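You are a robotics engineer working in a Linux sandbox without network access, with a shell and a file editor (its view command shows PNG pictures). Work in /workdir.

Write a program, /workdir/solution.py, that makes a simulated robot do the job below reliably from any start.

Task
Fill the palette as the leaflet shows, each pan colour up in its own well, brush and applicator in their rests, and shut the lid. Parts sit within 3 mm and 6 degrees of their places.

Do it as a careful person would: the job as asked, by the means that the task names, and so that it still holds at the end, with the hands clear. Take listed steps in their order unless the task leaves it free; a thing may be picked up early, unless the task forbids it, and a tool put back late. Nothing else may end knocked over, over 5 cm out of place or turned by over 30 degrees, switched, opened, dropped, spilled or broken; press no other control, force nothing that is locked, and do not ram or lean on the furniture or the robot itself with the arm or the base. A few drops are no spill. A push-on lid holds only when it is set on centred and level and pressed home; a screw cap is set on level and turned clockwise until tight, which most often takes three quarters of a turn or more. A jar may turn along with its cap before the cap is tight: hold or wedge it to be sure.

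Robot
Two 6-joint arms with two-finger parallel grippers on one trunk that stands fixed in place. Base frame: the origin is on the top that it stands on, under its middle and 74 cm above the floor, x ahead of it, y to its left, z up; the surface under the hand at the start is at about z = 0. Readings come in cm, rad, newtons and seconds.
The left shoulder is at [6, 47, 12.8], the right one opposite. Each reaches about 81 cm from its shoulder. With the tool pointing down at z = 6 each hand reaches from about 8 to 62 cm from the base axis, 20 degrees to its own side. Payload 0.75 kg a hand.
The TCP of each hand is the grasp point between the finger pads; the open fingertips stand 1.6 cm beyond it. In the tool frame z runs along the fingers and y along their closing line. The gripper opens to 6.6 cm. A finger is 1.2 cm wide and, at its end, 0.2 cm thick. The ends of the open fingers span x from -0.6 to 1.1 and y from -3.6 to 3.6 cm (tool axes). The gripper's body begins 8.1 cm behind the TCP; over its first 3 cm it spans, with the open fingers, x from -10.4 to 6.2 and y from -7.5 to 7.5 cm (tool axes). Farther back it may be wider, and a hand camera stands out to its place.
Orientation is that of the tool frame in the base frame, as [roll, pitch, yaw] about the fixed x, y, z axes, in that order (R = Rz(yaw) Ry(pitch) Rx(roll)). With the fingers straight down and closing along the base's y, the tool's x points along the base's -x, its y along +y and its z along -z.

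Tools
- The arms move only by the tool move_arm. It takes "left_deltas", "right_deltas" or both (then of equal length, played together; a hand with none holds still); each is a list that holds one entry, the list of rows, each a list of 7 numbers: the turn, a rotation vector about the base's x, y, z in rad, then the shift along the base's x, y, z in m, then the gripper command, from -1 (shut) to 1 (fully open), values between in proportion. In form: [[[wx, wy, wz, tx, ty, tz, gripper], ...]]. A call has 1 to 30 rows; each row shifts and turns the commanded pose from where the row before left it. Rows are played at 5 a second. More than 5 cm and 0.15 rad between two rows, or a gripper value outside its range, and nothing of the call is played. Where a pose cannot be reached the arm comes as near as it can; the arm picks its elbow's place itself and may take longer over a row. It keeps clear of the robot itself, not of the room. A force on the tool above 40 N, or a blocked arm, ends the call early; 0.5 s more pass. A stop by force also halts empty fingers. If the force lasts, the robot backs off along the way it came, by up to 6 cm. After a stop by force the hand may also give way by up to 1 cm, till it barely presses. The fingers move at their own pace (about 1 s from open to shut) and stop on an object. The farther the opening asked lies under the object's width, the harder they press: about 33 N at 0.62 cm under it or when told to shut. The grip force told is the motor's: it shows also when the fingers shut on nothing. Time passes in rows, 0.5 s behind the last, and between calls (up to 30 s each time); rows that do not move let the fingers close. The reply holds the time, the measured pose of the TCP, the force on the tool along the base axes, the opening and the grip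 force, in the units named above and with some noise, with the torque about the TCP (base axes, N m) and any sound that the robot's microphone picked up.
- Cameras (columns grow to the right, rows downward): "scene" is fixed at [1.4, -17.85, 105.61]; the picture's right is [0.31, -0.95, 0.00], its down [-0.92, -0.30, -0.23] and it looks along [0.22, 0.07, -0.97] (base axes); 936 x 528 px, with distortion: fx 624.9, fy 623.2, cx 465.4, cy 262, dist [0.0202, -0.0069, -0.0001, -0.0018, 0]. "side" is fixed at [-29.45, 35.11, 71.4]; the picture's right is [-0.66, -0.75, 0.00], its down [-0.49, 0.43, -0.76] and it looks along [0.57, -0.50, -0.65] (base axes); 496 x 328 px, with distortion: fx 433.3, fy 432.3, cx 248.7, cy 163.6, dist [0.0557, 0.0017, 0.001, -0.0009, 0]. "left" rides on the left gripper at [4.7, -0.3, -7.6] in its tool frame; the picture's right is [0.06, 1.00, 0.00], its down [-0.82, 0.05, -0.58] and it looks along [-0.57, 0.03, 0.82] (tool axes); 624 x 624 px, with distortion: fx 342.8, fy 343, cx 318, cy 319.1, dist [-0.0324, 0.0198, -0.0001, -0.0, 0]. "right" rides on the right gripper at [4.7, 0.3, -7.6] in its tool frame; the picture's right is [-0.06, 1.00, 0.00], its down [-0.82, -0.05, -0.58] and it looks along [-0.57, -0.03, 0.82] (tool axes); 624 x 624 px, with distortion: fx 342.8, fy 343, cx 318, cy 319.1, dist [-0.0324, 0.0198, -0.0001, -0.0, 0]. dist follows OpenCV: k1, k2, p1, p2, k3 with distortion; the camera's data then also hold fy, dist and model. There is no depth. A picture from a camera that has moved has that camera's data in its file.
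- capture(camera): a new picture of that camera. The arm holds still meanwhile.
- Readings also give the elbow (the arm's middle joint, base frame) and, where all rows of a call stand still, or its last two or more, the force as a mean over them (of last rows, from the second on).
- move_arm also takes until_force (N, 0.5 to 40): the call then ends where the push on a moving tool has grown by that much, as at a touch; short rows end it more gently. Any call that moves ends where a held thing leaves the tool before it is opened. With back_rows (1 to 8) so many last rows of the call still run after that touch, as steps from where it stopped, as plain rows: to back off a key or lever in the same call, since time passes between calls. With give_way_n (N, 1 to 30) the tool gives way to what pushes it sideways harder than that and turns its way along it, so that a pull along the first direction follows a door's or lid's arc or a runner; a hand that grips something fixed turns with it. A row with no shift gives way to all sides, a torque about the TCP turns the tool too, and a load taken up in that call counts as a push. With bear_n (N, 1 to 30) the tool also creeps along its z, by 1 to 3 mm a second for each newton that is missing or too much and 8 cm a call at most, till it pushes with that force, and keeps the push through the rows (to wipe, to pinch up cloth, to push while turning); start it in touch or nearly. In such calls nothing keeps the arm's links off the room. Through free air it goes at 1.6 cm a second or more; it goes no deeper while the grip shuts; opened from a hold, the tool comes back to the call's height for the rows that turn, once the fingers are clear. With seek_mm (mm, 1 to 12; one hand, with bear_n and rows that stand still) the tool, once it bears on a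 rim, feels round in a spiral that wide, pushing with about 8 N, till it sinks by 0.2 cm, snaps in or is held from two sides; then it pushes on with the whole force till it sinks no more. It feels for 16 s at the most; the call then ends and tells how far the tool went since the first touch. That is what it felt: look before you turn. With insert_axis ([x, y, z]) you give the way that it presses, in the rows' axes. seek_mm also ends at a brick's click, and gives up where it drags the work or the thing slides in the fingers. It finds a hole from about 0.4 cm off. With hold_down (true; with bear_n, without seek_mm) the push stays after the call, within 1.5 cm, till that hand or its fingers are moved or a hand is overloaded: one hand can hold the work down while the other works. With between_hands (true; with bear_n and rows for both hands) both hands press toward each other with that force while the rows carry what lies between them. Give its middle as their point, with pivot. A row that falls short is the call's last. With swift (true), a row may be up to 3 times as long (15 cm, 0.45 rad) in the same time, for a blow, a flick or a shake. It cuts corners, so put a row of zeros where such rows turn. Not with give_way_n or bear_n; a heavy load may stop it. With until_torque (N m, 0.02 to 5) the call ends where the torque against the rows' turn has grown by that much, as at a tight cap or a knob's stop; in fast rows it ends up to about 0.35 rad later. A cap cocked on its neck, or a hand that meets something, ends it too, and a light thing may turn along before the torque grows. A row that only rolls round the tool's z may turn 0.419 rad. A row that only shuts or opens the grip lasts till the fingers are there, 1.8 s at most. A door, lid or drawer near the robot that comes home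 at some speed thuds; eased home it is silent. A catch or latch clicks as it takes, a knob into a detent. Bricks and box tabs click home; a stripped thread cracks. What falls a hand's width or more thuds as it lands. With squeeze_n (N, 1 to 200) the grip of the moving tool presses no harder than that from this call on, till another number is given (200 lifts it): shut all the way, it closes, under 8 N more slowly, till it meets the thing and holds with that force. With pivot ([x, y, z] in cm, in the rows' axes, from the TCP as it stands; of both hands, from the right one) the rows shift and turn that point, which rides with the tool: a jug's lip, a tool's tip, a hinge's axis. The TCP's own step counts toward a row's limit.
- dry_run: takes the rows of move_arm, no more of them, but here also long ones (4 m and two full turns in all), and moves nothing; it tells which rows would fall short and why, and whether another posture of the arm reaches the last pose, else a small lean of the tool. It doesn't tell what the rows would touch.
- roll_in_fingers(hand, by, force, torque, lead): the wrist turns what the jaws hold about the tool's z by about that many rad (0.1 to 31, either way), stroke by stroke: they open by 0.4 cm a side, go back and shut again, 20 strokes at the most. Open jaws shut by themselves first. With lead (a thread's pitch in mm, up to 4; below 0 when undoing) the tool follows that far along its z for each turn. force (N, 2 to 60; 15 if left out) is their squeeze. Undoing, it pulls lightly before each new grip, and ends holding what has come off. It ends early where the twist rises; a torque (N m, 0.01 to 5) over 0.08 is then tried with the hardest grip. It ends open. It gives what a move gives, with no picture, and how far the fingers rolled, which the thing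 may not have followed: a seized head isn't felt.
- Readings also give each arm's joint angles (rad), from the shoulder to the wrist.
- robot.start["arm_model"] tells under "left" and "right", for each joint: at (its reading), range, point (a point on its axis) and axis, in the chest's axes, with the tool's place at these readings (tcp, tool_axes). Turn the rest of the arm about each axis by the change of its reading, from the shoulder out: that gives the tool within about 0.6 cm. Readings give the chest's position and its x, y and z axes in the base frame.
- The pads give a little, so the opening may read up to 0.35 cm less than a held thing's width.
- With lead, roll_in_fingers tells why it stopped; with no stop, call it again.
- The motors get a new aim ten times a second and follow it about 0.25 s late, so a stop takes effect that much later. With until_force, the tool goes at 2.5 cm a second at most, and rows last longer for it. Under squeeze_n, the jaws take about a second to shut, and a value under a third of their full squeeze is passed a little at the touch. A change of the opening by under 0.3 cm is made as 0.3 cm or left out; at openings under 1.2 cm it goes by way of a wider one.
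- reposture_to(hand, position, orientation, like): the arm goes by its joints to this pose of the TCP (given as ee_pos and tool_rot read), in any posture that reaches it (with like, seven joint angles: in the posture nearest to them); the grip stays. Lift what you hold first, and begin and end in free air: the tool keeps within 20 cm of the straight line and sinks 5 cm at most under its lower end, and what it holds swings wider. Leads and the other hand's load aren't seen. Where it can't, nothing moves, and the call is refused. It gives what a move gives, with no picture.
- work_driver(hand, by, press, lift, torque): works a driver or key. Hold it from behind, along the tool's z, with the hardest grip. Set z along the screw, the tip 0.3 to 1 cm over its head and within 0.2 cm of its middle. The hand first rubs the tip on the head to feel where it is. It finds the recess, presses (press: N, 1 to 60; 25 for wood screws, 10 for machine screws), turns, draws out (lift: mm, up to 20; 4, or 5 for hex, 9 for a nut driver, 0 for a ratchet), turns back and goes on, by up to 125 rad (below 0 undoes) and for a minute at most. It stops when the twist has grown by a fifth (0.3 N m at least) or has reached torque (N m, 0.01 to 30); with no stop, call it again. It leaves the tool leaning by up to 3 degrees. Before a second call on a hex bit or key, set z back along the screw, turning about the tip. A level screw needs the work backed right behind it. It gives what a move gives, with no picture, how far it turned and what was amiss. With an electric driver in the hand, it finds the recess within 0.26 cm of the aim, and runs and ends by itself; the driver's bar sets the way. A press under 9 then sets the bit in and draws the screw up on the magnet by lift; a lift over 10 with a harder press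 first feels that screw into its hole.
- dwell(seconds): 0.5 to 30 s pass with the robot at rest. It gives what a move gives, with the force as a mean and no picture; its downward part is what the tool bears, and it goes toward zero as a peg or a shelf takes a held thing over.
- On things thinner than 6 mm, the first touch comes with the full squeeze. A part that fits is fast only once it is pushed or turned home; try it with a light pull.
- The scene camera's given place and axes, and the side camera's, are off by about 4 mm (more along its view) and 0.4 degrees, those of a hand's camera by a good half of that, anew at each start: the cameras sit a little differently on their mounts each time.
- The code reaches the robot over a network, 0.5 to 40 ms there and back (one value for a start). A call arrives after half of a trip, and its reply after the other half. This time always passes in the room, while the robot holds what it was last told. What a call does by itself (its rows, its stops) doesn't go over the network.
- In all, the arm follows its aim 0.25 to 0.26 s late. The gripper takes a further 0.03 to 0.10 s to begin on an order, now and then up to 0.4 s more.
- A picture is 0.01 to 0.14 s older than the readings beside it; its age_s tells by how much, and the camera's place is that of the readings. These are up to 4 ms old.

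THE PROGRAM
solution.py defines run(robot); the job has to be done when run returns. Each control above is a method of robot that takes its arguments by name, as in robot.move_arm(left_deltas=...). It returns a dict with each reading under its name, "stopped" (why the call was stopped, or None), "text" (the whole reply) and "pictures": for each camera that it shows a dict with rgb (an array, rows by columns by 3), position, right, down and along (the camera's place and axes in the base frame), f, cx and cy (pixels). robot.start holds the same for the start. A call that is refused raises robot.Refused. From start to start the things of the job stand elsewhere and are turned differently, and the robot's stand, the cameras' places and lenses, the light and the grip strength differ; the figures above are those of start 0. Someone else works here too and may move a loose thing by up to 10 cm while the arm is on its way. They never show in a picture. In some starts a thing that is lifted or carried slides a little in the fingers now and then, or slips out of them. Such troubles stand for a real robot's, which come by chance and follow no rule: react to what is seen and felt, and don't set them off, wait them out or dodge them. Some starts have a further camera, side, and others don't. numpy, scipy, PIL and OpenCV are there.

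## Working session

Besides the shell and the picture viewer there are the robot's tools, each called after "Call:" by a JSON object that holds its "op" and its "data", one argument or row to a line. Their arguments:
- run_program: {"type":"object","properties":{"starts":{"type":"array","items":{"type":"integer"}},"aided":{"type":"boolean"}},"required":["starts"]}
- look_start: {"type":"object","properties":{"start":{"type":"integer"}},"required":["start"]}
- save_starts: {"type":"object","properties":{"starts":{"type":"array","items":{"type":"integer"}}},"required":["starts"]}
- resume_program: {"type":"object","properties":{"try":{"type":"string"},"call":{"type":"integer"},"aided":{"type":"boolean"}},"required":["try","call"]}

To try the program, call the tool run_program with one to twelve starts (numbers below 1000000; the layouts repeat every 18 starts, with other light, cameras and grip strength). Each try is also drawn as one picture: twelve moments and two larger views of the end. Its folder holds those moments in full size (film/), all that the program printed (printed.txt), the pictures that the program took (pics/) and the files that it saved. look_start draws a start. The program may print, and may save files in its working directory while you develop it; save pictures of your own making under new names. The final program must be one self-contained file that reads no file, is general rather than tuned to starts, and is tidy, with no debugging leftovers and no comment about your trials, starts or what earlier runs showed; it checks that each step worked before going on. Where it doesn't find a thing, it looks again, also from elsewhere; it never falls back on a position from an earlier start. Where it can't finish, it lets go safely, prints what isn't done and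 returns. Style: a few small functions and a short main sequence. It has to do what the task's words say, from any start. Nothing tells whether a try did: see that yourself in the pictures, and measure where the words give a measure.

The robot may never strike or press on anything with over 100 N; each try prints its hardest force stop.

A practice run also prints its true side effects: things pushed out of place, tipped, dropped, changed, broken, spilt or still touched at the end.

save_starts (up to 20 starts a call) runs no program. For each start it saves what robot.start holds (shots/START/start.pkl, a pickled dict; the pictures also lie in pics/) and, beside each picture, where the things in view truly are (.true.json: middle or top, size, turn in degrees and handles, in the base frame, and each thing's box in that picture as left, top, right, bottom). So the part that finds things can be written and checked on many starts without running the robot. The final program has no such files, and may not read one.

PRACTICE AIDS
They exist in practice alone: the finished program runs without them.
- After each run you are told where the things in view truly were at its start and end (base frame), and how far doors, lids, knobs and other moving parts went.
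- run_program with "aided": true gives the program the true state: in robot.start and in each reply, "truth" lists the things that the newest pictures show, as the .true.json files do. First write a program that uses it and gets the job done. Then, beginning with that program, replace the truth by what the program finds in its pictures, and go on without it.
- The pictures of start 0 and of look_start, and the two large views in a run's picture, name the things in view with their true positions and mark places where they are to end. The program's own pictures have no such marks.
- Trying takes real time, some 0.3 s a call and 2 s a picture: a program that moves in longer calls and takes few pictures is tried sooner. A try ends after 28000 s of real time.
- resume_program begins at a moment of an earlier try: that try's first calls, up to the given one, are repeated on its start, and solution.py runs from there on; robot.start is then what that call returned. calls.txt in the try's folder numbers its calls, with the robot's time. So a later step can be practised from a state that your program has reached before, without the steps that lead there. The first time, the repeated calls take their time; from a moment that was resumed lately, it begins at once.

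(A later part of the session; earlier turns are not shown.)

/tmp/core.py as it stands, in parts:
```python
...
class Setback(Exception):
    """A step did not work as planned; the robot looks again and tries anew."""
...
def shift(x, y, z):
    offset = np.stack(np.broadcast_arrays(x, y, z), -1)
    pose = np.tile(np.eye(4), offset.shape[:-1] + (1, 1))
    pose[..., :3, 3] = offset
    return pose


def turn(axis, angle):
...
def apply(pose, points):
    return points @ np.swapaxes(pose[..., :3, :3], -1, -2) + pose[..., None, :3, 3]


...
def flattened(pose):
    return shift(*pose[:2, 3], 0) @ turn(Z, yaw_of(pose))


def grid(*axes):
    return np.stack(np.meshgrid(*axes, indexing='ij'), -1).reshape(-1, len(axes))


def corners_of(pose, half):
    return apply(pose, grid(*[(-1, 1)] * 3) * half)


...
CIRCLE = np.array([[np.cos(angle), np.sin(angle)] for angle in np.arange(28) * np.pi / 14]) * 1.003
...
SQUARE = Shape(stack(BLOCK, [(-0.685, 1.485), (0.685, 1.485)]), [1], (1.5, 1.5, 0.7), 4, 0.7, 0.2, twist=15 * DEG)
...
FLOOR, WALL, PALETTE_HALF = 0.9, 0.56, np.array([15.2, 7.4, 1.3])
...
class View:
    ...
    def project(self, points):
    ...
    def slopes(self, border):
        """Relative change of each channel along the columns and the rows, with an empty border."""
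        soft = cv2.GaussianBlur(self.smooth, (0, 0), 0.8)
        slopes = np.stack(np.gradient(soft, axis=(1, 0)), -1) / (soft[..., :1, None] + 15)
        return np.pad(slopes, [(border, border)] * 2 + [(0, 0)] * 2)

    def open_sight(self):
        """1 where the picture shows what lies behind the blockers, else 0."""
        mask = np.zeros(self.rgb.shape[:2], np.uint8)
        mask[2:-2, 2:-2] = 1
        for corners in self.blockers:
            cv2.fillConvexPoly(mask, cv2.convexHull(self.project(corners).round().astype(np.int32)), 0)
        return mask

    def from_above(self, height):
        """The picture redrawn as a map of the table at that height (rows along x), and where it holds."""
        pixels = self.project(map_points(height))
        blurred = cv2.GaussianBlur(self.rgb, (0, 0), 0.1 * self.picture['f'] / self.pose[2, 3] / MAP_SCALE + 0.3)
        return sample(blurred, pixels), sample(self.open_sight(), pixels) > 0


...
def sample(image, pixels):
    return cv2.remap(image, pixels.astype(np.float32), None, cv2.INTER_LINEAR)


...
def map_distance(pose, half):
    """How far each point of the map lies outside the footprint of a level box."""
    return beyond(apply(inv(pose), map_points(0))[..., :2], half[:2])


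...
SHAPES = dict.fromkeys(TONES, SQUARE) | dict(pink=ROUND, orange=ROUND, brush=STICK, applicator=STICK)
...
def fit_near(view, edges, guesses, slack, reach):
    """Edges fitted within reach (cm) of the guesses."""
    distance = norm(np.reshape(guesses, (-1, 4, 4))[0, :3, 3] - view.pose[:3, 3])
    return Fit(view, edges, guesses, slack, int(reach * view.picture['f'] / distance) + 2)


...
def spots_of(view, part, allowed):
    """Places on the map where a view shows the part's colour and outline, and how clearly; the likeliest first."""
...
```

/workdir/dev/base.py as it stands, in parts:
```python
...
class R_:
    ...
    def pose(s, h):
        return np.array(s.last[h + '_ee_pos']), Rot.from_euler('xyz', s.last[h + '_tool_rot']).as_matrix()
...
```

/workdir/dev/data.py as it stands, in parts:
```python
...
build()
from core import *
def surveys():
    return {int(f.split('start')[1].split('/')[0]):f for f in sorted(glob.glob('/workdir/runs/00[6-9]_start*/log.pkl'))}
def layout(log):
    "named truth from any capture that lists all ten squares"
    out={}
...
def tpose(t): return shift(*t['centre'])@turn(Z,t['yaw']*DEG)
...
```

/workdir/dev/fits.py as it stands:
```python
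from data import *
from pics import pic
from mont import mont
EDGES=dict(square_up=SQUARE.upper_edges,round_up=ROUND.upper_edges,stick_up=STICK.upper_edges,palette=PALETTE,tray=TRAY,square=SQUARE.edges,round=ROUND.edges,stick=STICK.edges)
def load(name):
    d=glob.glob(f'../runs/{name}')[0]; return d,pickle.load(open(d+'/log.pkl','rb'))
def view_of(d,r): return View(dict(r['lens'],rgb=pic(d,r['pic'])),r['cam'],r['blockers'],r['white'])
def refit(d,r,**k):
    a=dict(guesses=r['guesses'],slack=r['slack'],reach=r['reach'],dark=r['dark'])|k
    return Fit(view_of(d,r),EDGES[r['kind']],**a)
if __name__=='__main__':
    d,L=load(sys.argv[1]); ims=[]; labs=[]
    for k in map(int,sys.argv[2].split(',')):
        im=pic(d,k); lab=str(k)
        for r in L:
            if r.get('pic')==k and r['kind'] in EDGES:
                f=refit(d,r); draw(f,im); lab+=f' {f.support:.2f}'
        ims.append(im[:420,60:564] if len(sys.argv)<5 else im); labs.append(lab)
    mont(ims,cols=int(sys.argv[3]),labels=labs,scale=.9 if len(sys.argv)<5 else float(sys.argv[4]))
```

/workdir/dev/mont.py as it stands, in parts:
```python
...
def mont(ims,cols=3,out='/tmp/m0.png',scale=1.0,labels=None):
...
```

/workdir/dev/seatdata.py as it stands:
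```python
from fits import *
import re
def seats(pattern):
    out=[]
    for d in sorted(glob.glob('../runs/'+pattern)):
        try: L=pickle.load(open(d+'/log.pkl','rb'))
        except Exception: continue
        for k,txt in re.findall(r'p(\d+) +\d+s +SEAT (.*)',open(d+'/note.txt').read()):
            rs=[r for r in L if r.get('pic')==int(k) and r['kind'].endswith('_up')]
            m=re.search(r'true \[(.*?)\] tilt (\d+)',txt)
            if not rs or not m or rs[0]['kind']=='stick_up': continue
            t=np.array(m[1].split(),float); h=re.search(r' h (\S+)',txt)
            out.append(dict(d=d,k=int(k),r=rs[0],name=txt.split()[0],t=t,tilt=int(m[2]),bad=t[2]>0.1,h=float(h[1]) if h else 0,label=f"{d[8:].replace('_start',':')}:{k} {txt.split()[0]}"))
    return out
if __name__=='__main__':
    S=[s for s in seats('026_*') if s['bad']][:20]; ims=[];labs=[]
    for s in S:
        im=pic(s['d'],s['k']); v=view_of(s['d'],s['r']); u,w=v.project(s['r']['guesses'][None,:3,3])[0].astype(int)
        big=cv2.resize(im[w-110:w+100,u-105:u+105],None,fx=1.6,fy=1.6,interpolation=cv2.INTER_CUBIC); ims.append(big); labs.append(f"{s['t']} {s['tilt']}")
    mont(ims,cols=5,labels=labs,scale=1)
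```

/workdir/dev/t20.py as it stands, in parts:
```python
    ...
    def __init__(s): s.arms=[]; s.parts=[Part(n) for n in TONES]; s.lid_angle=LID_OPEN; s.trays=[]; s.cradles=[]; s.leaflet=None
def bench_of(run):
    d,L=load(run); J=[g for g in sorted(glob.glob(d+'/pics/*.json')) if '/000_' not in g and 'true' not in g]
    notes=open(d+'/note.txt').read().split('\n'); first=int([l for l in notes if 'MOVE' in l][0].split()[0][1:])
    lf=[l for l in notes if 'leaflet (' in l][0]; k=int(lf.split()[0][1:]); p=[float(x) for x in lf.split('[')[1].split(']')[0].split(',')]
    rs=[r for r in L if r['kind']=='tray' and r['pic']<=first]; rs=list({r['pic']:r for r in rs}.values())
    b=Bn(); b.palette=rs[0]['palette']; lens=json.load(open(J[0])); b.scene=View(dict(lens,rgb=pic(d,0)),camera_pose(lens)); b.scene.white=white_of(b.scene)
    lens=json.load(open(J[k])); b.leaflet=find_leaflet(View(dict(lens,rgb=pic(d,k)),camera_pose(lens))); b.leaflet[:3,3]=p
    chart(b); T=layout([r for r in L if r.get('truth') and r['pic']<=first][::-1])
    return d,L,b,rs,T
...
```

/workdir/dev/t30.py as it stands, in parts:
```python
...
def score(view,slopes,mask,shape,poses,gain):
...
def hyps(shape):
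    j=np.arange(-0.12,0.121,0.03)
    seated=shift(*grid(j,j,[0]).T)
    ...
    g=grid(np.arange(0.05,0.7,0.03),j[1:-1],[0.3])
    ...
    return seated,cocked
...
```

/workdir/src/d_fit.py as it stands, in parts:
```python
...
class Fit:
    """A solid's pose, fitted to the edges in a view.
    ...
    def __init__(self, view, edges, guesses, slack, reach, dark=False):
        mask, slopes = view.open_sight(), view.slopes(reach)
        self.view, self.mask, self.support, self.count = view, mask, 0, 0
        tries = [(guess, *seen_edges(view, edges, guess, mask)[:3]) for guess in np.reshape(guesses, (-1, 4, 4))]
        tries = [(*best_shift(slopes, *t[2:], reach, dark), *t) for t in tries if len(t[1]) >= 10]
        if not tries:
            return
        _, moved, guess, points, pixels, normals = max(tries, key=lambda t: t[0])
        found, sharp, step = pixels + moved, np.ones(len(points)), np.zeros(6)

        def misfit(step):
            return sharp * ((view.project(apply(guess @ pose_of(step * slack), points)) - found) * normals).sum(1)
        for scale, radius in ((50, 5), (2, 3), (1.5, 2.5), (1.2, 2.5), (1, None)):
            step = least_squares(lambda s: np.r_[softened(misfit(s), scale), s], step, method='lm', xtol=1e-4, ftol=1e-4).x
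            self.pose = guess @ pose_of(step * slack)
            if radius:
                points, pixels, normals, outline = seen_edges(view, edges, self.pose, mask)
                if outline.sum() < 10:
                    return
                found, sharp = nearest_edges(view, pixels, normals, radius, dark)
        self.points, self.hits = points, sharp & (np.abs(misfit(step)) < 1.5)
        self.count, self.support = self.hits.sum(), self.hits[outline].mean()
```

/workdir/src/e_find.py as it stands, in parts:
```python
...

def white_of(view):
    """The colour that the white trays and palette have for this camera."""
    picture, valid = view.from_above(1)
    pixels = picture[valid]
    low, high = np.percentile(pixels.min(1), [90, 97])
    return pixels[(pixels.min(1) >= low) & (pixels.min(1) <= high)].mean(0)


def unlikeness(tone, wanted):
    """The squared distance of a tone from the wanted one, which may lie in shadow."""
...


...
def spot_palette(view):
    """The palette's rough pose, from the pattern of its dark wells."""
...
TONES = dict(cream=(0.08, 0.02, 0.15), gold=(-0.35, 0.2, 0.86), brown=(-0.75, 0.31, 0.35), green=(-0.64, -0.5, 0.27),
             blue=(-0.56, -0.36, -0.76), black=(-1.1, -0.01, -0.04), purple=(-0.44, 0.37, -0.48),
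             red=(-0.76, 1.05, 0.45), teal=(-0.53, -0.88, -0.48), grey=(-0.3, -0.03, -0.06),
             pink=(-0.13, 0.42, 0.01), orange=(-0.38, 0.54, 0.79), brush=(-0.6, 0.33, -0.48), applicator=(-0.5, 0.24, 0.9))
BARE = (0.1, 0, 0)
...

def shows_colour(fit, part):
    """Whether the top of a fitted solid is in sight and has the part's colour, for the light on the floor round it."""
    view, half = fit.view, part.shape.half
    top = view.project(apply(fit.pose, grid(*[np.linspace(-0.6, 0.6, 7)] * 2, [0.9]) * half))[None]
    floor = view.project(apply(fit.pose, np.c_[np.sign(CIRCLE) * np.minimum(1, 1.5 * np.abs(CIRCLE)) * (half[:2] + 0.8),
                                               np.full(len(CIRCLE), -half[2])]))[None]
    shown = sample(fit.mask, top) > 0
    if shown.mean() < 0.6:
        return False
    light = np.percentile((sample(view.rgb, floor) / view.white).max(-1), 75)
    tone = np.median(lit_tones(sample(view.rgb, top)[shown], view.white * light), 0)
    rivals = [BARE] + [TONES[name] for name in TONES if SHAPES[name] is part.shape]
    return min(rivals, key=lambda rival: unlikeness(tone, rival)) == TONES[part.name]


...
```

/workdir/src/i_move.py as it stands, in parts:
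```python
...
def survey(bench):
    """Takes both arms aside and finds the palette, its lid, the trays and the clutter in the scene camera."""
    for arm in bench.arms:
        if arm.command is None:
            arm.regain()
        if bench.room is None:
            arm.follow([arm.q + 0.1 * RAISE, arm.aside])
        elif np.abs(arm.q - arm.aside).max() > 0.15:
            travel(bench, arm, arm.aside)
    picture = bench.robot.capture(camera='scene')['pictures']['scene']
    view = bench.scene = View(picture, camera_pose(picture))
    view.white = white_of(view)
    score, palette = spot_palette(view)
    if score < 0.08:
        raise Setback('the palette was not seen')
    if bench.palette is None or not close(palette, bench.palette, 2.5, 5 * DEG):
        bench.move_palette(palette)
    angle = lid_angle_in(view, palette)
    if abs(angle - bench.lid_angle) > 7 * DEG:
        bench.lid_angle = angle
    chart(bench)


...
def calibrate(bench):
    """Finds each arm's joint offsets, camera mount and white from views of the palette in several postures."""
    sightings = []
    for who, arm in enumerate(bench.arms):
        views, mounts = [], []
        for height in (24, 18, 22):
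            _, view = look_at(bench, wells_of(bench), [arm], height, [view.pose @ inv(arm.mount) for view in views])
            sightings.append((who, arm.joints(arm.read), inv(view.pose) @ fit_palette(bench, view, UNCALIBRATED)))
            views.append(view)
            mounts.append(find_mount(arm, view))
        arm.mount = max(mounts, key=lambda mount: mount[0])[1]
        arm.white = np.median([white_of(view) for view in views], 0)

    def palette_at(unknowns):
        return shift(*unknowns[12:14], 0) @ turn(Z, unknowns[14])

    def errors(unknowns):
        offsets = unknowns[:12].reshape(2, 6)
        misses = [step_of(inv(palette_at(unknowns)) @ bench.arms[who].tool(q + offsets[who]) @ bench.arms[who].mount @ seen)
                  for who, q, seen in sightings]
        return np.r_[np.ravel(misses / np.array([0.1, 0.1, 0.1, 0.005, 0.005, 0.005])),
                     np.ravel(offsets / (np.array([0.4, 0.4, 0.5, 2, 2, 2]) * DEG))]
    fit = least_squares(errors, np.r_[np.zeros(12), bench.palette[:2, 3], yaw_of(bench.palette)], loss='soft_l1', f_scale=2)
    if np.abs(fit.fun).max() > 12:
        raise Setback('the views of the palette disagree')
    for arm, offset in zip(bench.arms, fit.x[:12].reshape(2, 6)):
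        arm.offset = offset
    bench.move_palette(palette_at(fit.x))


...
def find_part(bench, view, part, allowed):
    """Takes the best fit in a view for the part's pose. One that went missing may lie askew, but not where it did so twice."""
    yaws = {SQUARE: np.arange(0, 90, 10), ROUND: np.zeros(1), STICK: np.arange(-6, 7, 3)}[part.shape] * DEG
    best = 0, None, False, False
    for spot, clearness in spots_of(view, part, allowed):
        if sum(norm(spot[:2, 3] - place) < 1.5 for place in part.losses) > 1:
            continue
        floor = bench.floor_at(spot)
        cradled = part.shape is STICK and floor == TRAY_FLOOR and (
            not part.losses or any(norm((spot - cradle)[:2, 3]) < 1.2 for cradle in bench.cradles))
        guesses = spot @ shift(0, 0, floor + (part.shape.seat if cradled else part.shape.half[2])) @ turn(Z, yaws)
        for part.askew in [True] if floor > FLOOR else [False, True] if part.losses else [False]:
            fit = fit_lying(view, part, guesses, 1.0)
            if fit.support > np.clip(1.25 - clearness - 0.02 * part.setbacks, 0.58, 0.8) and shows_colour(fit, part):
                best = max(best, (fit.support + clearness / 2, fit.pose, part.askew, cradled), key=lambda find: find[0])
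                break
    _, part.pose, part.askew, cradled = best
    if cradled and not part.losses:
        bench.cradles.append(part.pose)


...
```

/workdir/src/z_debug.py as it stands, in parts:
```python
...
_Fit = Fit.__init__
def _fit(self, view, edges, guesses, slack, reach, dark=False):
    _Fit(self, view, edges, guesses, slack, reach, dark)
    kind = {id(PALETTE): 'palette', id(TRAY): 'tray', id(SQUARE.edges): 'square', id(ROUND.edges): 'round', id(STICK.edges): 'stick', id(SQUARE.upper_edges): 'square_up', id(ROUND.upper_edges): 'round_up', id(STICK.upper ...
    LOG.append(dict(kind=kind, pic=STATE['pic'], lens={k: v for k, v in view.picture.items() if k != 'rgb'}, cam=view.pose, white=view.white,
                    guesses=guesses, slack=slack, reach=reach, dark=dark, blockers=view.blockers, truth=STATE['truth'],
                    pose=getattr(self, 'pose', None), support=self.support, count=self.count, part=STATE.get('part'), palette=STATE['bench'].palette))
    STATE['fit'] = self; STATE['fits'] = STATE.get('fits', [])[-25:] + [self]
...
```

```bash
cd /workdir; cat > dev/t31.py <<'E'
from t30 import *
def overviews():
    for d in sorted(glob.glob('../runs/026_*')):
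        L=pickle.load(open(d+'/log.pkl','rb')); O=[r for r in L if r['kind']=='overview']
        T=layout([r for r in L if r.get('truth')]);
        for r in O: r['view']=view_of(d,r); r['sl']=r['view'].slopes(0); r['m']=r['view'].open_sight()
        P=tpose(T['palette']); truth={}
        for r in O:
            for t in r['truth']:
                if 'pan' in t['name'] and 'tray' not in t['name']:
                    for n,h in r['homes'].items():
                        o=(inv(flattened(P)@h)@shift(*t['centre']))[:3,3]-(0,.13,.1)
                        if norm(o)<1.5: truth[n]=(o,t['tilt'])
        yield d,O,truth
if __name__=='__main__':
  A={}
  for d,O,truth in overviews():
    for n,(o,tilt) in truth.items():
        shape=SHAPES[n]; a,b=hyps(shape); sa=[];sb=[];ok=[]
        for r in O:
            P=r['palette']@r['homes'][n]; v=r['view']
            vis=(sample(r['m'],v.project(corners_of(P,shape.half))[None])>0).all()
            ok.append(vis); sa.append(score(v,r['sl'],r['m'],shape,P@a,8)); sb.append(score(v,r['sl'],r['m'],shape,P@b,8))
        sa,sb,ok=map(np.array,(sa,sb,ok)); row=[]
        for sel in (range(2),range(4),range(4,10),range(10)):
            i=[k for k in sel if k<len(ok) and ok[k]]
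            row.append(sb[i].sum(0).max()/sa[i].sum(0).max() if i else np.nan)
        A[d[8:],n]=(tilt>5 or o[2]>.1,row)
        print(d[8:],n,o,tilt,ok.astype(int),np.array(row))
  d,O,_=next(overviews()); mont([r['view'].picture['rgb'] for r in O],cols=5,labels=[str(r['pic']) for r in O],scale=.55)
E
dev/pd t31.py
```

```text
026_start36 cream [ 0.03  0.08 -0.  ] 0 [1 1 0 1 1 0 1 0 1 0] [0.95 0.86 0.89 0.87]
026_start36 gold [-0.01  0.25  0.3 ] 12 [1 1 1 1 1 0 1 1 1 0] [1.08 1.05 1.24 1.13]
026_start36 brown [-0.19  0.03  0.3 ] 12 [1 1 1 1 1 0 1 1 1 0] [0.99 1.05 1.05 1.05]
026_start36 green [ 0.04 -0.04 -0.  ] 0 [1 1 1 1 0 1 1 1 0 1] [0.98 0.96 0.85 0.89]
026_start36 blue [0.01 0.12 0.3 ] 12 [1 1 1 1 0 1 1 1 0 1] [1.01 1.04 1.23 1.13]
026_start36 black [ 0.15 -0.03  0.3 ] 12 [0 0 1 1 1 0 1 0 1 0] [ nan 1.27 1.4  1.41]
026_start36 purple [-0.41  0.    0.3 ] 13 [1 1 1 1 1 0 1 1 1 0] [1.41 1.41 1.4  1.42]
026_start36 red [ 0.03 -0.1  -0.  ] 0 [1 1 1 1 1 0 1 1 1 0] [0.99 0.96 0.86 0.91]
026_start36 teal [-0.02 -0.03  0.6 ] 16 [1 1 1 1 0 1 1 1 1 1] [1.06 1.11 1.24 1.18]
026_start36 grey [-0.29 -0.13  0.3 ] 13 [1 1 1 1 0 1 1 1 0 1] [1.02 1.03 1.43 1.18]
026_start36 pink [-0.04 -0.06 -0.  ] 0 [0 1 0 1 0 1 1 1 0 1] [0.95 0.89 0.78 0.82]
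026_start36 orange [-0.09 -0.15 -0.  ] 0 [0 0 1 1 0 1 1 1 0 1] [ nan 0.88 0.69 0.75]
026_start38 cream [-0.51 -0.33  0.6 ] 0 [0 1 0 0 1 0 1 0 1 0] [1.41 1.41 1.69 1.59]
026_start38 gold [-0.05 -0.06 -0.  ] 0 [1 1 1 1 1 0 1 1 1 0] [0.9  0.91 0.79 0.85]
026_start38 brown [-0.19 -0.01  0.3 ] 12 [1 1 1 1 1 0 1 1 1 0] [1.03 1.04 1.18 1.11]
026_start38 green [ 0.01 -0.18  0.6 ] 17 [1 1 1 1 0 1 1 1 1 1] [1.08 1.14 1.24 1.2 ]
026_start38 blue [ 0.13 -0.01  0.3 ] 12 [1 1 1 1 0 1 0 1 0 1] [1.01 1.02 1.09 1.05]
026_start38 black [ 0.01 -0.52  0.3 ] 13 [1 0 1 0 1 0 1 0 1 0] [1.21 1.33 1.66 1.48]
026_start38 purple [-0.1  -0.05  0.3 ] 12 [1 1 1 1 1 0 1 1 1 0] [1.05 1.05 1.22 1.13]
026_start38 red [-0.08 -0.48  0.3 ] 13 [1 1 1 1 1 0 1 1 1 0] [1.13 1.2  1.49 1.33]
026_start38 teal [ 0.41 -0.12  0.3 ] 13 [1 1 1 1 0 1 0 1 0 1] [1.13 1.2  1.26 1.23]
026_start38 grey [-0.05 -0.38  0.3 ] 13 [1 1 1 1 0 1 0 1 0 1] [1.13 1.21 1.23 1.24]
026_start38 pink [-0.05 -0.02 -0.  ] 0 [0 1 0 1 0 1 0 1 0 1] [0.94 0.89 0.9  0.89]
026_start38 orange [-0.07 -0.05 -0.  ] 0 [0 0 1 1 0 0 0 1 0 1] [ nan 0.83 0.83 0.83]
026_start45 cream [-0.03 -0.32  0.3 ] 13 [0 1 0 1 1 0 1 0 1 0] [1.15 1.15 1.35 1.26]
026_start45 gold [ 0.28 -0.01  0.3 ] 12 [1 1 1 1 1 0 1 1 1 0] [1.01 1.03 1.16 1.09]
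026_start45 brown [-0.22  0.02  0.3 ] 13 [1 1 1 1 1 1 1 1 1 1] [1.06 1.06 1.34 1.21]
026_start45 green [-0.02  0.14  0.3 ] 12 [1 1 1 1 1 1 1 1 0 1] [1.01 1.03 1.28 1.15]
026_start45 blue [ 0.28 -0.05  0.3 ] 13 [1 1 1 1 1 1 1 1 0 1] [1.08 1.05 1.32 1.19]
026_start45 black [ 0.09 -0.07 -0.  ] 0 [1 1 0 1 1 0 1 0 1 0] [1.   1.01 0.82 0.93]
026_start45 purple [-0.01 -0.05 -0.  ] 0 [1 1 1 1 1 0 1 0 1 0] [0.97 0.92 0.73 0.82]
026_start45 red [0.   0.27 0.3 ] 13 [1 1 1 1 1 1 1 0 1 0] [1.06 1.04 1.29 1.15]
026_start45 teal [ 0.2  -0.01  0.3 ] 12 [1 1 1 1 1 1 1 1 0 1] [1.01 1.01 1.24 1.13]
026_start45 grey [ 0.09 -0.39  0.3 ] 13 [1 1 1 1 1 1 1 1 0 1] [1.12 1.08 1.47 1.3 ]
026_start45 pink [-0.02 -0.18 -0.  ] 0 [0 0 0 0 1 0 1 1 0 1] [ nan  nan 0.75 0.75]
026_start45 orange [-0.01 -0.13 -0.  ] 0 [1 0 1 0 0 1 1 0 0 1] [0.86 0.89 0.65 0.71]
026_start46 cream [-0.06 -0.21  0.3 ] 12 [1 1 1 0 1 0 1 0 1 0] [1.05 1.08 1.27 1.15]
026_start46 gold [-0.05 -0.07 -0.  ] 0 [1 1 1 1 1 0 1 0 1 0] [0.94 0.92 0.8  0.85]
026_start46 brown [-0.04 -0.03 -0.  ] 0 [1 1 1 1 1 0 1 1 1 1] [0.98 0.92 0.92 0.9 ]
026_start46 green [-0.04  0.01 -0.  ] 0 [1 1 1 1 1 1 0 1 1 1] [0.99 0.91 0.8  0.85]
026_start46 blue [ 0.15 -0.46  0.6 ] 0 [1 1 1 1 1 1 0 1 0 1] [1.62 1.51 1.32 1.42]
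026_start46 black [ 0.08 -0.16 -0.  ] 0 [1 1 1 0 1 0 1 0 1 0] [0.77 0.78 0.85 0.76]
026_start46 purple [ 0.18 -0.13  0.3 ] 12 [1 1 1 1 1 0 1 0 1 0] [1.05 1.04 1.14 1.08]
026_start46 red [-0.01 -0.08 -0.  ] 0 [1 1 1 1 1 0 1 1 1 1] [0.98 0.95 0.84 0.89]
026_start46 teal [ 0.19 -0.05  0.3 ] 12 [1 1 1 1 1 1 1 1 0 1] [1.02 1.01 1.12 1.07]
026_start46 grey [-0.   0.1  0.3] 12 [1 1 1 1 1 1 0 1 0 1] [1.05 1.01 1.16 1.1 ]
026_start46 pink [-0.03 -0.08 -0.  ] 0 [1 0 1 1 1 1 0 1 0 0] [0.83 0.82 0.78 0.81]
026_start46 orange [-0.02 -0.14 -0.  ] 0 [1 0 1 1 0 1 0 1 0 1] [0.92 0.84 0.78 0.8 ]
026_start47 cream [-0.01 -0.44  0.3 ] 13 [1 0 1 1 1 0 1 0 1 1] [1.7  1.31 1.38 1.4 ]
026_start47 gold [ 0.01 -0.07 -0.  ] 0 [1 1 1 1 1 0 1 0 1 1] [0.97 0.94 0.85 0.89]
026_start47 brown [ 0.02 -0.11 -0.  ] 0 [1 1 1 1 1 0 1 0 1 1] [1.01 0.91 0.89 0.87]
026_start47 green [ 0.01 -0.06 -0.  ] 0 [1 1 1 1 0 1 1 1 0 1] [0.98 0.91 0.96 0.91]
026_start47 blue [-0.02 -0.41  0.3 ] 13 [1 1 1 1 0 1 1 1 0 1] [1.06 1.15 1.22 1.19]
026_start47 black [0.06 0.13 0.3 ] 12 [1 0 0 1 1 0 1 0 1 1] [1.13 1.13 1.27 1.22]
026_start47 purple [ 0.21 -0.08  0.3 ] 12 [1 1 1 1 1 0 1 0 1 1] [1.05 1.19 1.22 1.21]
026_start47 red [-0.   -0.07 -0.  ] 0 [1 1 1 1 1 0 0 0 1 1] [0.99 0.91 0.87 0.87]
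026_start47 teal [-0.05 -0.33  0.3 ] 12 [1 1 1 1 0 1 0 1 1 1] [1.03 1.09 1.03 1.06]
026_start47 grey [-0.08 -0.17 -0.  ] 0 [1 1 1 1 0 1 1 1 0 1] [0.92 0.9  0.95 0.93]
026_start47 pink [-0.01 -0.05 -0.  ] 0 [1 1 1 0 0 1 0 0 0 1] [0.87 0.83 0.87 0.84]
026_start47 orange [-0.   -0.11 -0.  ] 0 [0 1 0 0 0 1 0 1 0 1] [0.89 0.89 0.86 0.86]
```

View /tmp/m0.png

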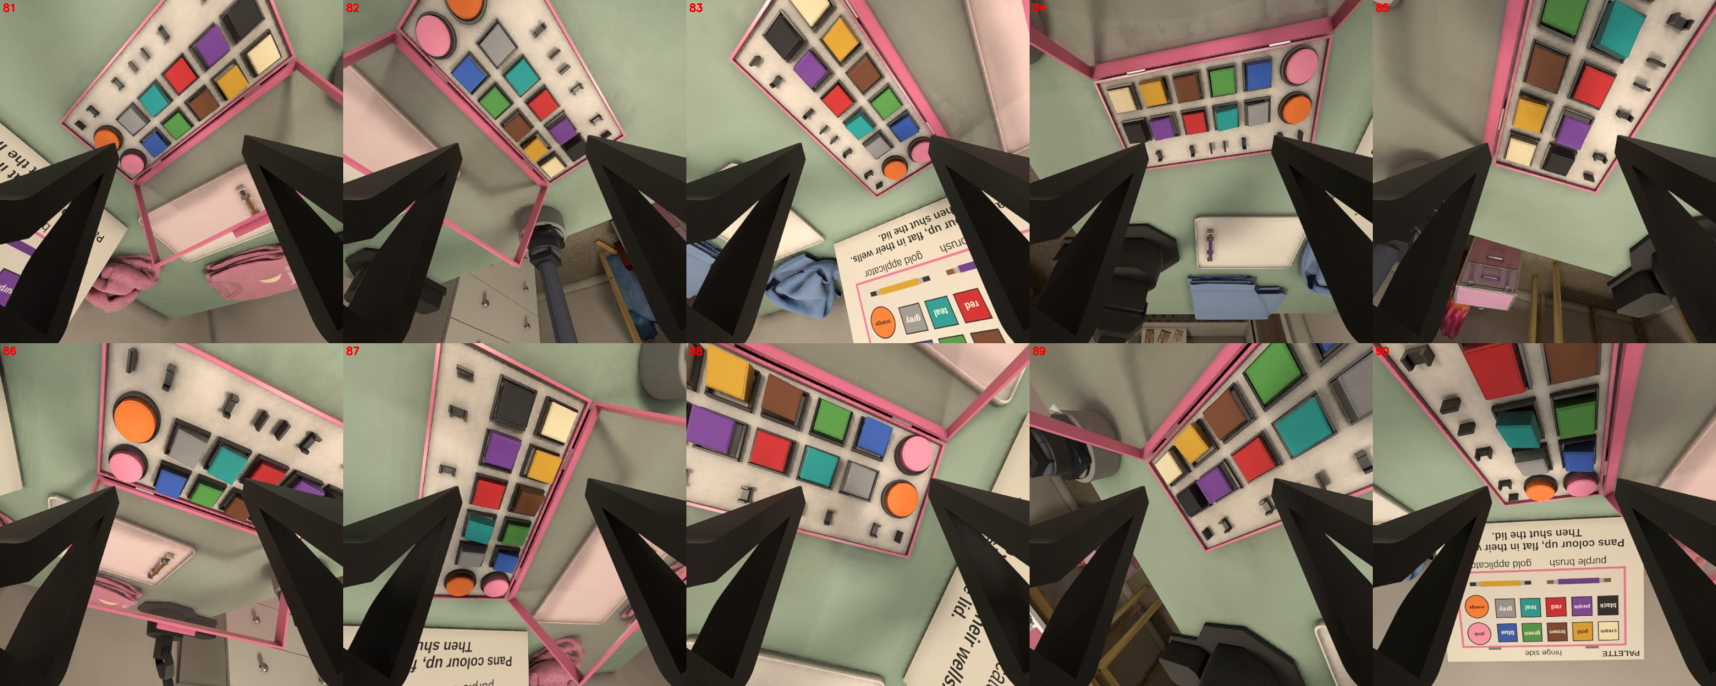

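```bash
cd /workdir; cat > dev/t32.py <<'E'
from t20 import *
import core
def whites(d,L,mode):
    out={}
    for side,ks in (('l',(1,2,3)),('r',(4,5,6))):
        W=[]
        for k in ks:
            r=max([r for r in L if r.get('pic')==k and r['kind']=='palette'],key=lambda r:r['support']); v=view_of(d,r)
            picture,valid=v.from_above(1)
            px=picture[valid&(map_distance(r['pose'],PALETTE_HALF)<-0.6)&(picture.max(-1)<mode)]
            low,high=np.percentile(px.min(1),[75,95]); W.append(px[(px.min(1)>=low)&(px.min(1)<=high)].mean(0))
        out[side]=np.median(W,0)
    return out
if __name__=='__main__':
  for d in sorted(glob.glob('../runs/025_*')):
    try: L=pickle.load(open(d+'/log.pkl','rb'))
    except Exception: continue
    old=sorted({tuple(r['white']) for r in L if r.get('white') is not None})
    n=lambda w:(np.array(w)/w[1]).round(3)
    print(d[8:],[(np.round(w),n(w)) for w in old],'|',[(np.round(w),n(w)) for w in whites(d,L,240).values()])
E
dev/pd t32.py | sed 's/array//g; s/, dtype=float32//g'
```

```text
025_start36 [(([224., 208., 188.]), ([1.08, 1.  , 0.9 ])), (([229., 206., 182.]), ([1.11, 1.  , 0.88]))] | [(([232., 215., 196.]), ([1.08, 1.  , 0.91])), (([227., 207., 182.]), ([1.1 , 1.  , 0.88]))]
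025_start37 [(([211., 197., 179.]), ([1.07, 1.  , 0.91])), (([227., 217., 197.]), ([1.05, 1.  , 0.91]))] | [(([231., 223., 204.]), ([1.04, 1.  , 0.92])), (([206., 193., 177.]), ([1.07, 1.  , 0.92]))]
025_start38 [(([238., 222., 210.]), ([1.07, 1.  , 0.95])), (([254., 238., 217.]), ([1.07, 1.  , 0.91]))] | [(([237., 226., 210.]), ([1.05, 1.  , 0.93])), (([233., 209., 187.]), ([1.12, 1.  , 0.89]))]
025_start39 [(([221., 200., 183.]), ([1.1 , 1.  , 0.91])), (([242., 225., 208.]), ([1.07, 1.  , 0.92]))] | [(([232., 215., 200.]), ([1.08, 1.  , 0.93])), (([221., 203., 185.]), ([1.09, 1.  , 0.91]))]
025_start40 [(([193., 191., 184.]), ([1.01, 1.  , 0.97])), (([204., 202., 194.]), ([1.01, 1.  , 0.96]))] | [(([205., 203., 195.]), ([1.01, 1.  , 0.96])), (([193., 191., 184.]), ([1.01, 1.  , 0.97]))]
025_start41 [(([226., 213., 197.]), ([1.06, 1.  , 0.93])), (([239., 218., 204.]), ([1.1 , 1.  , 0.94]))] | [(([231., 216., 199.]), ([1.07, 1.  , 0.92])), (([226., 214., 197.]), ([1.06, 1.  , 0.92]))]
025_start42 [(([192., 171., 150.]), ([1.12, 1.  , 0.88])), (([204., 187., 168.]), ([1.09, 1.  , 0.9 ]))] | [(([199., 177., 155.]), ([1.12, 1.  , 0.88])), (([206., 190., 171.]), ([1.09, 1.  , 0.9 ]))]
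025_start45 [(([221., 216., 205.]), ([1.02, 1.  , 0.95])), (([224., 218., 211.]), ([1.03, 1.  , 0.97]))] | [(([229., 223., 217.]), ([1.03, 1.  , 0.97])), (([221., 216., 207.]), ([1.02, 1.  , 0.96]))]
025_start46 [(([220., 204., 176.]), ([1.08, 1.  , 0.87])), (([227., 204., 177.]), ([1.11, 1.  , 0.87]))] | [(([223., 207., 179.]), ([1.08, 1.  , 0.87])), (([225., 203., 176.]), ([1.11, 1.  , 0.87]))]
025_start47 [(([231., 214., 202.]), ([1.08, 1.  , 0.94])), (([243., 232., 223.]), ([1.05, 1.  , 0.96]))] | [(([230., 220., 206.]), ([1.04, 1.  , 0.94])), (([228., 218., 210.]), ([1.05, 1.  , 0.96]))]
025_start51 [(([230., 222., 216.]), ([1.04, 1.  , 0.97])), (([240., 242., 241.]), ([0.99, 1.  , 1.  ]))] | [(([224., 224., 222.]), ([1.  , 1.  , 0.99])), (([229., 221., 215.]), ([1.04, 1.  , 0.97]))]
```

```bash
cd /workdir; python - <<'E'
def sub(p,a,b):
    s=open(p).read(); assert s.count(a)==1,(p,a,s.count(a)); open(p,'w').write(s.replace(a,b))
sub('src/e_find.py','''def white_of(view):
    """The colour that the white trays and palette have for this camera."""
    picture, valid = view.from_above(1)
    pixels = picture[valid]
    low, high = np.percentile(pixels.min(1), [90, 97])
''','''def white_of(view, palette):
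    """The colour that the palette's white floor has for this camera, where it is not overexposed."""
    picture, valid = view.from_above(1)
    pixels = picture[valid & (map_distance(palette, PALETTE_HALF) < -0.6)]
    pixels = pixels[pixels.max(1) <= max(240, np.percentile(pixels.max(1), 50))]
    low, high = np.percentile(pixels.min(1), [75, 95])
''')
sub('src/i_move.py','''    view.white = white_of(view)
    score, palette = spot_palette(view)
    if score < 0.08:
        raise Setback('the palette was not seen')
''','''    score, palette = spot_palette(view)
    if score < 0.08:
        raise Setback('the palette was not seen')
    view.white = white_of(view, palette)
''')
sub('src/i_move.py',"np.median([white_of(view) for view in views], 0)","np.median([white_of(view, bench.palette) for view in views], 0)")
sub('src/e_find.py','''def shows_colour(fit, part):
    """Whether the top of a fitted solid is in sight and has the part's colour, for the light on the floor round it."""
    view, half = fit.view, part.shape.half
    top = view.project(apply(fit.pose, grid(*[np.linspace(-0.6, 0.6, 7)] * 2, [0.9]) * half))[None]
    floor = view.project(apply(fit.pose, np.c_[np.sign(CIRCLE) * np.minimum(1, 1.5 * np.abs(CIRCLE)) * (half[:2] + 0.8),
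                                               np.full(len(CIRCLE), -half[2])]))[None]
    shown = sample(fit.mask, top) > 0
''','''def shows_colour(view, pose, part, doubt):
    """Whether a solid's top is in sight and has the part's colour rather than another, given some benefit of the doubt."""
    half = part.shape.half
    top = view.project(apply(pose, grid(*[np.linspace(-0.6, 0.6, 7)] * 2, [0.9]) * half))[None]
    floor = view.project(apply(pose, np.c_[np.sign(CIRCLE) * np.minimum(1, 1.5 * np.abs(CIRCLE)) * (half[:2] + 0.8),
                                           np.full(len(CIRCLE), -half[2])]))[None]
    shown = sample(view.open_sight(), top) > 0
''')
sub('src/e_find.py','''    rivals = [BARE] + [TONES[name] for name in TONES if SHAPES[name] is part.shape]
    return min(rivals, key=lambda rival: unlikeness(tone, rival)) == TONES[part.name]
''','''    rivals = [BARE] * int(tone[0] > -0.06) + [TONES[name] for name in TONES if SHAPES[name] is part.shape]
    return unlikeness(tone, TONES[part.name]) <= min(unlikeness(tone, rival) for rival in rivals) + doubt
''')
sub('src/i_move.py',"""            if fit.support > np.clip(1.25 - clearness - 0.02 * part.setbacks, 0.58, 0.8) and shows_colour(fit, part):""",
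"""            if (fit.support > np.clip(1.25 - clearness - 0.02 * part.setbacks, 0.58, 0.8)
                    and shows_colour(view, fit.pose, part, 0.2 * min(part.setbacks, 5))):""")
sub('src/d_fit.py',"self.view, self.mask, self.support, self.count = view, mask, 0, 0","self.support = self.count = 0")
sub('src/z_debug.py',"    _Fit(self, view, edges, guesses, slack, reach, dark)\n","    _Fit(self, view, edges, guesses, slack, reach, dark); self.view = view\n")
sub('dev/data.py',"from core import *\n","from core import *\n_F=Fit.__init__\ndef _f(self,view,*a,**k): _F(self,view,*a,**k); self.view=view; self.mask=view.open_sight()\nFit.__init__=_f\n")
sub('dev/t20.py',"white_of(b.scene)","white_of(b.scene,b.palette)")
sub('dev/t20.py',"        v=view_of(d,r)\n        for p in b.parts: p.pose=None","        v=view_of(d,r); v.white=rewhite(d,L,r['white'])\n        for p in b.parts: p.pose=None")
sub('dev/t20.py',"def bench_of(run):","""WH={}
def rewhite(d,L,old):
    if d not in WH:
        WH[d]=[]
        for ks in ((1,2,3),(4,5,6)):
            rs=[max([r for r in L if r.get('pic')==k and r['kind']=='palette'],key=lambda r:r['support']) for k in ks]
            W=[]
            for r in rs:
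                picture,valid=view_of(d,r).from_above(1); px=picture[valid]; lo,hi=np.percentile(px.min(1),[90,97]); W.append(px[(px.min(1)>=lo)&(px.min(1)<=hi)].mean(0))
            WH[d].append((np.median(W,0),np.median([white_of(view_of(d,r),r['pose']) for r in rs],0)))
    return min(WH[d],key=lambda w:min(norm(w[0]-old),norm(w[1]-old)))[1]
def bench_of(run):""")
E
grep -n "points\b" src/d_fit.py | tail -3
(dev/pd t20.py 025_start38 026_start38 025_start36 025_start37 025_start39 025_start40 025_start41 025_start42 025_start45 025_start46 025_start47 025_start51 > /tmp/o1 2>&1 & dev/pd t20.py 024_start8 024_start14 024_start16 024_start17 024_start12 024_start13 024_start11 024_start3 023_start12 023_start6 023_start9 023_start10 > /tmp/o2 2>&1; wait); cat /tmp/o1 /tmp/o2
```

```text
67:            return sharp * ((view.project(apply(guess @ pose_of(step * slack), points)) - found) * normals).sum(1)
72:                points, pixels, normals, outline = seen_edges(view, edges, self.pose, mask)
76:        self.points, self.hits = points, sharp & (np.abs(misfit(step)) < 1.5)
025_start38  FALSE:8:cream miss:10:cream miss:13:cream miss:15:cream miss:16:cream miss:16:grey miss:25:cream miss:26:cream miss:31:cream miss:38:cream miss:38:grey miss:40:cream miss:41:cream FALSE:43:cream | scene {'cream': [24, 36, 1]}
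026_start38  miss:10:cream miss:13:cream miss:15:cream miss:16:cream miss:16:grey miss:25:cream miss:26:cream miss:31:cream miss:38:cream miss:40:cream miss:41:cream miss:50:cream miss:51:cream miss:56:cream miss:63:cream miss:63:grey miss:65:cream miss:66:cream miss:66:grey miss:76:cream miss:82:cream miss:88:cream miss:90:cream miss:91:cream | scene {'cream': [24, 37, 1]}
025_start36  | scene {}
025_start37  | scene {}
025_start39  FALSE:9:cream miss:9:applicator | scene {'gold': [10], 'blue': [], 'orange': []}
025_start40  | scene {}
025_start41  | scene {'black': [], 'purple': [14], 'applicator': [10, 10, 0]}
025_start42  | scene {}
025_start45  | scene {}
025_start46  miss:10:cream | scene {}
025_start47  | scene {}
025_start51  | scene {}
[666  38   3]
024_start8  | scene {'cream': [11, 1, 20]}
024_start14  | scene {}
024_start16  | scene {'purple': [18, 15]}
024_start17  | scene {'applicator': [10, 9, 9]}
024_start12  | scene {}
024_start13  | scene {}
024_start11  | scene {'applicator': [10, 11, 12]}
024_start3  | scene {'gold': [11, 10, 12]}
023_start12  | scene {}
023_start6  | scene {}
023_start9  | scene {}
023_start10  | scene {}
[284   0   0]
```

```bash
cd /workdir; cat > dev/t33.py <<'E'
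from t20 import *
ims=[];labs=[]
for run,ks in (('025_start38',(10,12,13,15,16,25,26,31,38,40)),('025_start46',(10,)),('023_start12',(8,9,10,11,12)),('025_start39',(8,9))):
    d,L,b,rs,T=bench_of(run)
    for r in rs:
        if r['pic'] in ks:
            v=view_of(d,r); v.white=rewhite(d,L,r['white']); P=tpose(T['cream'])
            f=fit_near(v,SQUARE.edges,P@turn(Z,[0]),[1,1,.12,.01,.01,.15],1.2)
            if not f.count: continue
            u,w=v.project(f.pose[None,:3,3])[0].astype(int)
            im=np.pad(v.picture['rgb'],((70,70),(70,70),(0,0)))[w:w+140,u:u+140]
            if im.shape[:2]!=(140,140): continue
            top=np.median(sample(v.rgb,v.project(apply(f.pose,grid(*[np.linspace(-.9,.9,5)]*2,[.7])))[None])[0],0)
            fl=np.median(sample(v.rgb,v.project(apply(f.pose,np.c_[CIRCLE*3,np.full(28,-.7)]))[None])[0],0)
            sp=[(round(float(norm(s[:2,3]-P[:2,3]))),round(c,2)) for s,c in spots_of(v,b.parts[0],b.room>1)]
            print(run,r['pic'],f'{f.support:.2f}',top.round(),fl.round(),v.white.round(),sp,shows_colour(v,f.pose,b.parts[0],0))
            ims.append(cv2.resize(im,None,fx=2,fy=2)); labs.append(f"{run[9:]}:{r['pic']}")
mont(ims,cols=6,labels=labs,scale=1)
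E
dev/pd t33.py
```

```text
025_start38 10 0.68 [247. 243. 211.] [246. 242. 227.] [235. 215. 192.] [(23, 0.43), (77, 0.24), (9, 0.23)] False
025_start38 12 1.00 [250. 231. 186.] [243. 225. 202.] [235. 215. 192.] [(23, 0.72), (12, 0.59), (1, 0.57)] True
025_start38 13 0.75 [255. 255. 232.] [255. 254. 254.] [235. 215. 192.] [(15, 0.65), (13, 0.19), (7, 0.19)] False
025_start38 15 0.80 [252. 247. 213.] [251. 244. 229.] [235. 215. 192.] [(22, 0.49), (48, 0.23), (8, 0.22)] False
025_start38 16 0.55 [235. 232. 201.] [235. 229. 214.] [235. 215. 192.] [(19, 0.72), (14, 0.41), (26, 0.33)] False
025_start38 25 0.75 [255. 255. 224.] [254. 251. 235.] [235. 215. 192.] [(10, 0.64), (1, 0.21), (13, 0.16)] False
025_start38 26 0.84 [245. 237. 199.] [242. 226. 205.] [235. 215. 192.] [(20, 0.77), (13, 0.58), (23, 0.41)] False
025_start38 31 0.80 [246. 242. 210.] [245. 239. 222.] [235. 215. 192.] [(11, 0.51), (5, 0.39), (2, 0.23)] False
025_start38 38 0.80 [255. 255. 223.] [255. 255. 247.] [235. 215. 192.] [(21, 0.51), (8, 0.31), (2, 0.21)] False
025_start38 40 0.77 [255. 255. 220.] [255. 253. 237.] [235. 215. 192.] [(22, 0.47), (78, 0.34), (48, 0.24)] False
025_start46 10 0.80 [255. 246. 188.] [253. 238. 207.] [225. 203. 176.] [(14, 0.84), (12, 0.84), (8, 0.44)] True
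023_start12 8 0.91 [219. 224. 201.] [164. 178. 154.] [227. 215. 197.] [(0, 0.93), (8, 0.75), (22, 0.51)] True
025_start39 8 1.00 [221. 194. 153.] [216. 198. 179.] [221. 203. 185.] [(12, 0.79), (0, 0.7), (10, 0.64)] True
025_start39 9 0.93 [254. 236. 192.] [245. 228. 208.] [232. 215. 200.] [(52, 0.74), (2, 0.63), (54, 0.58)] True
```

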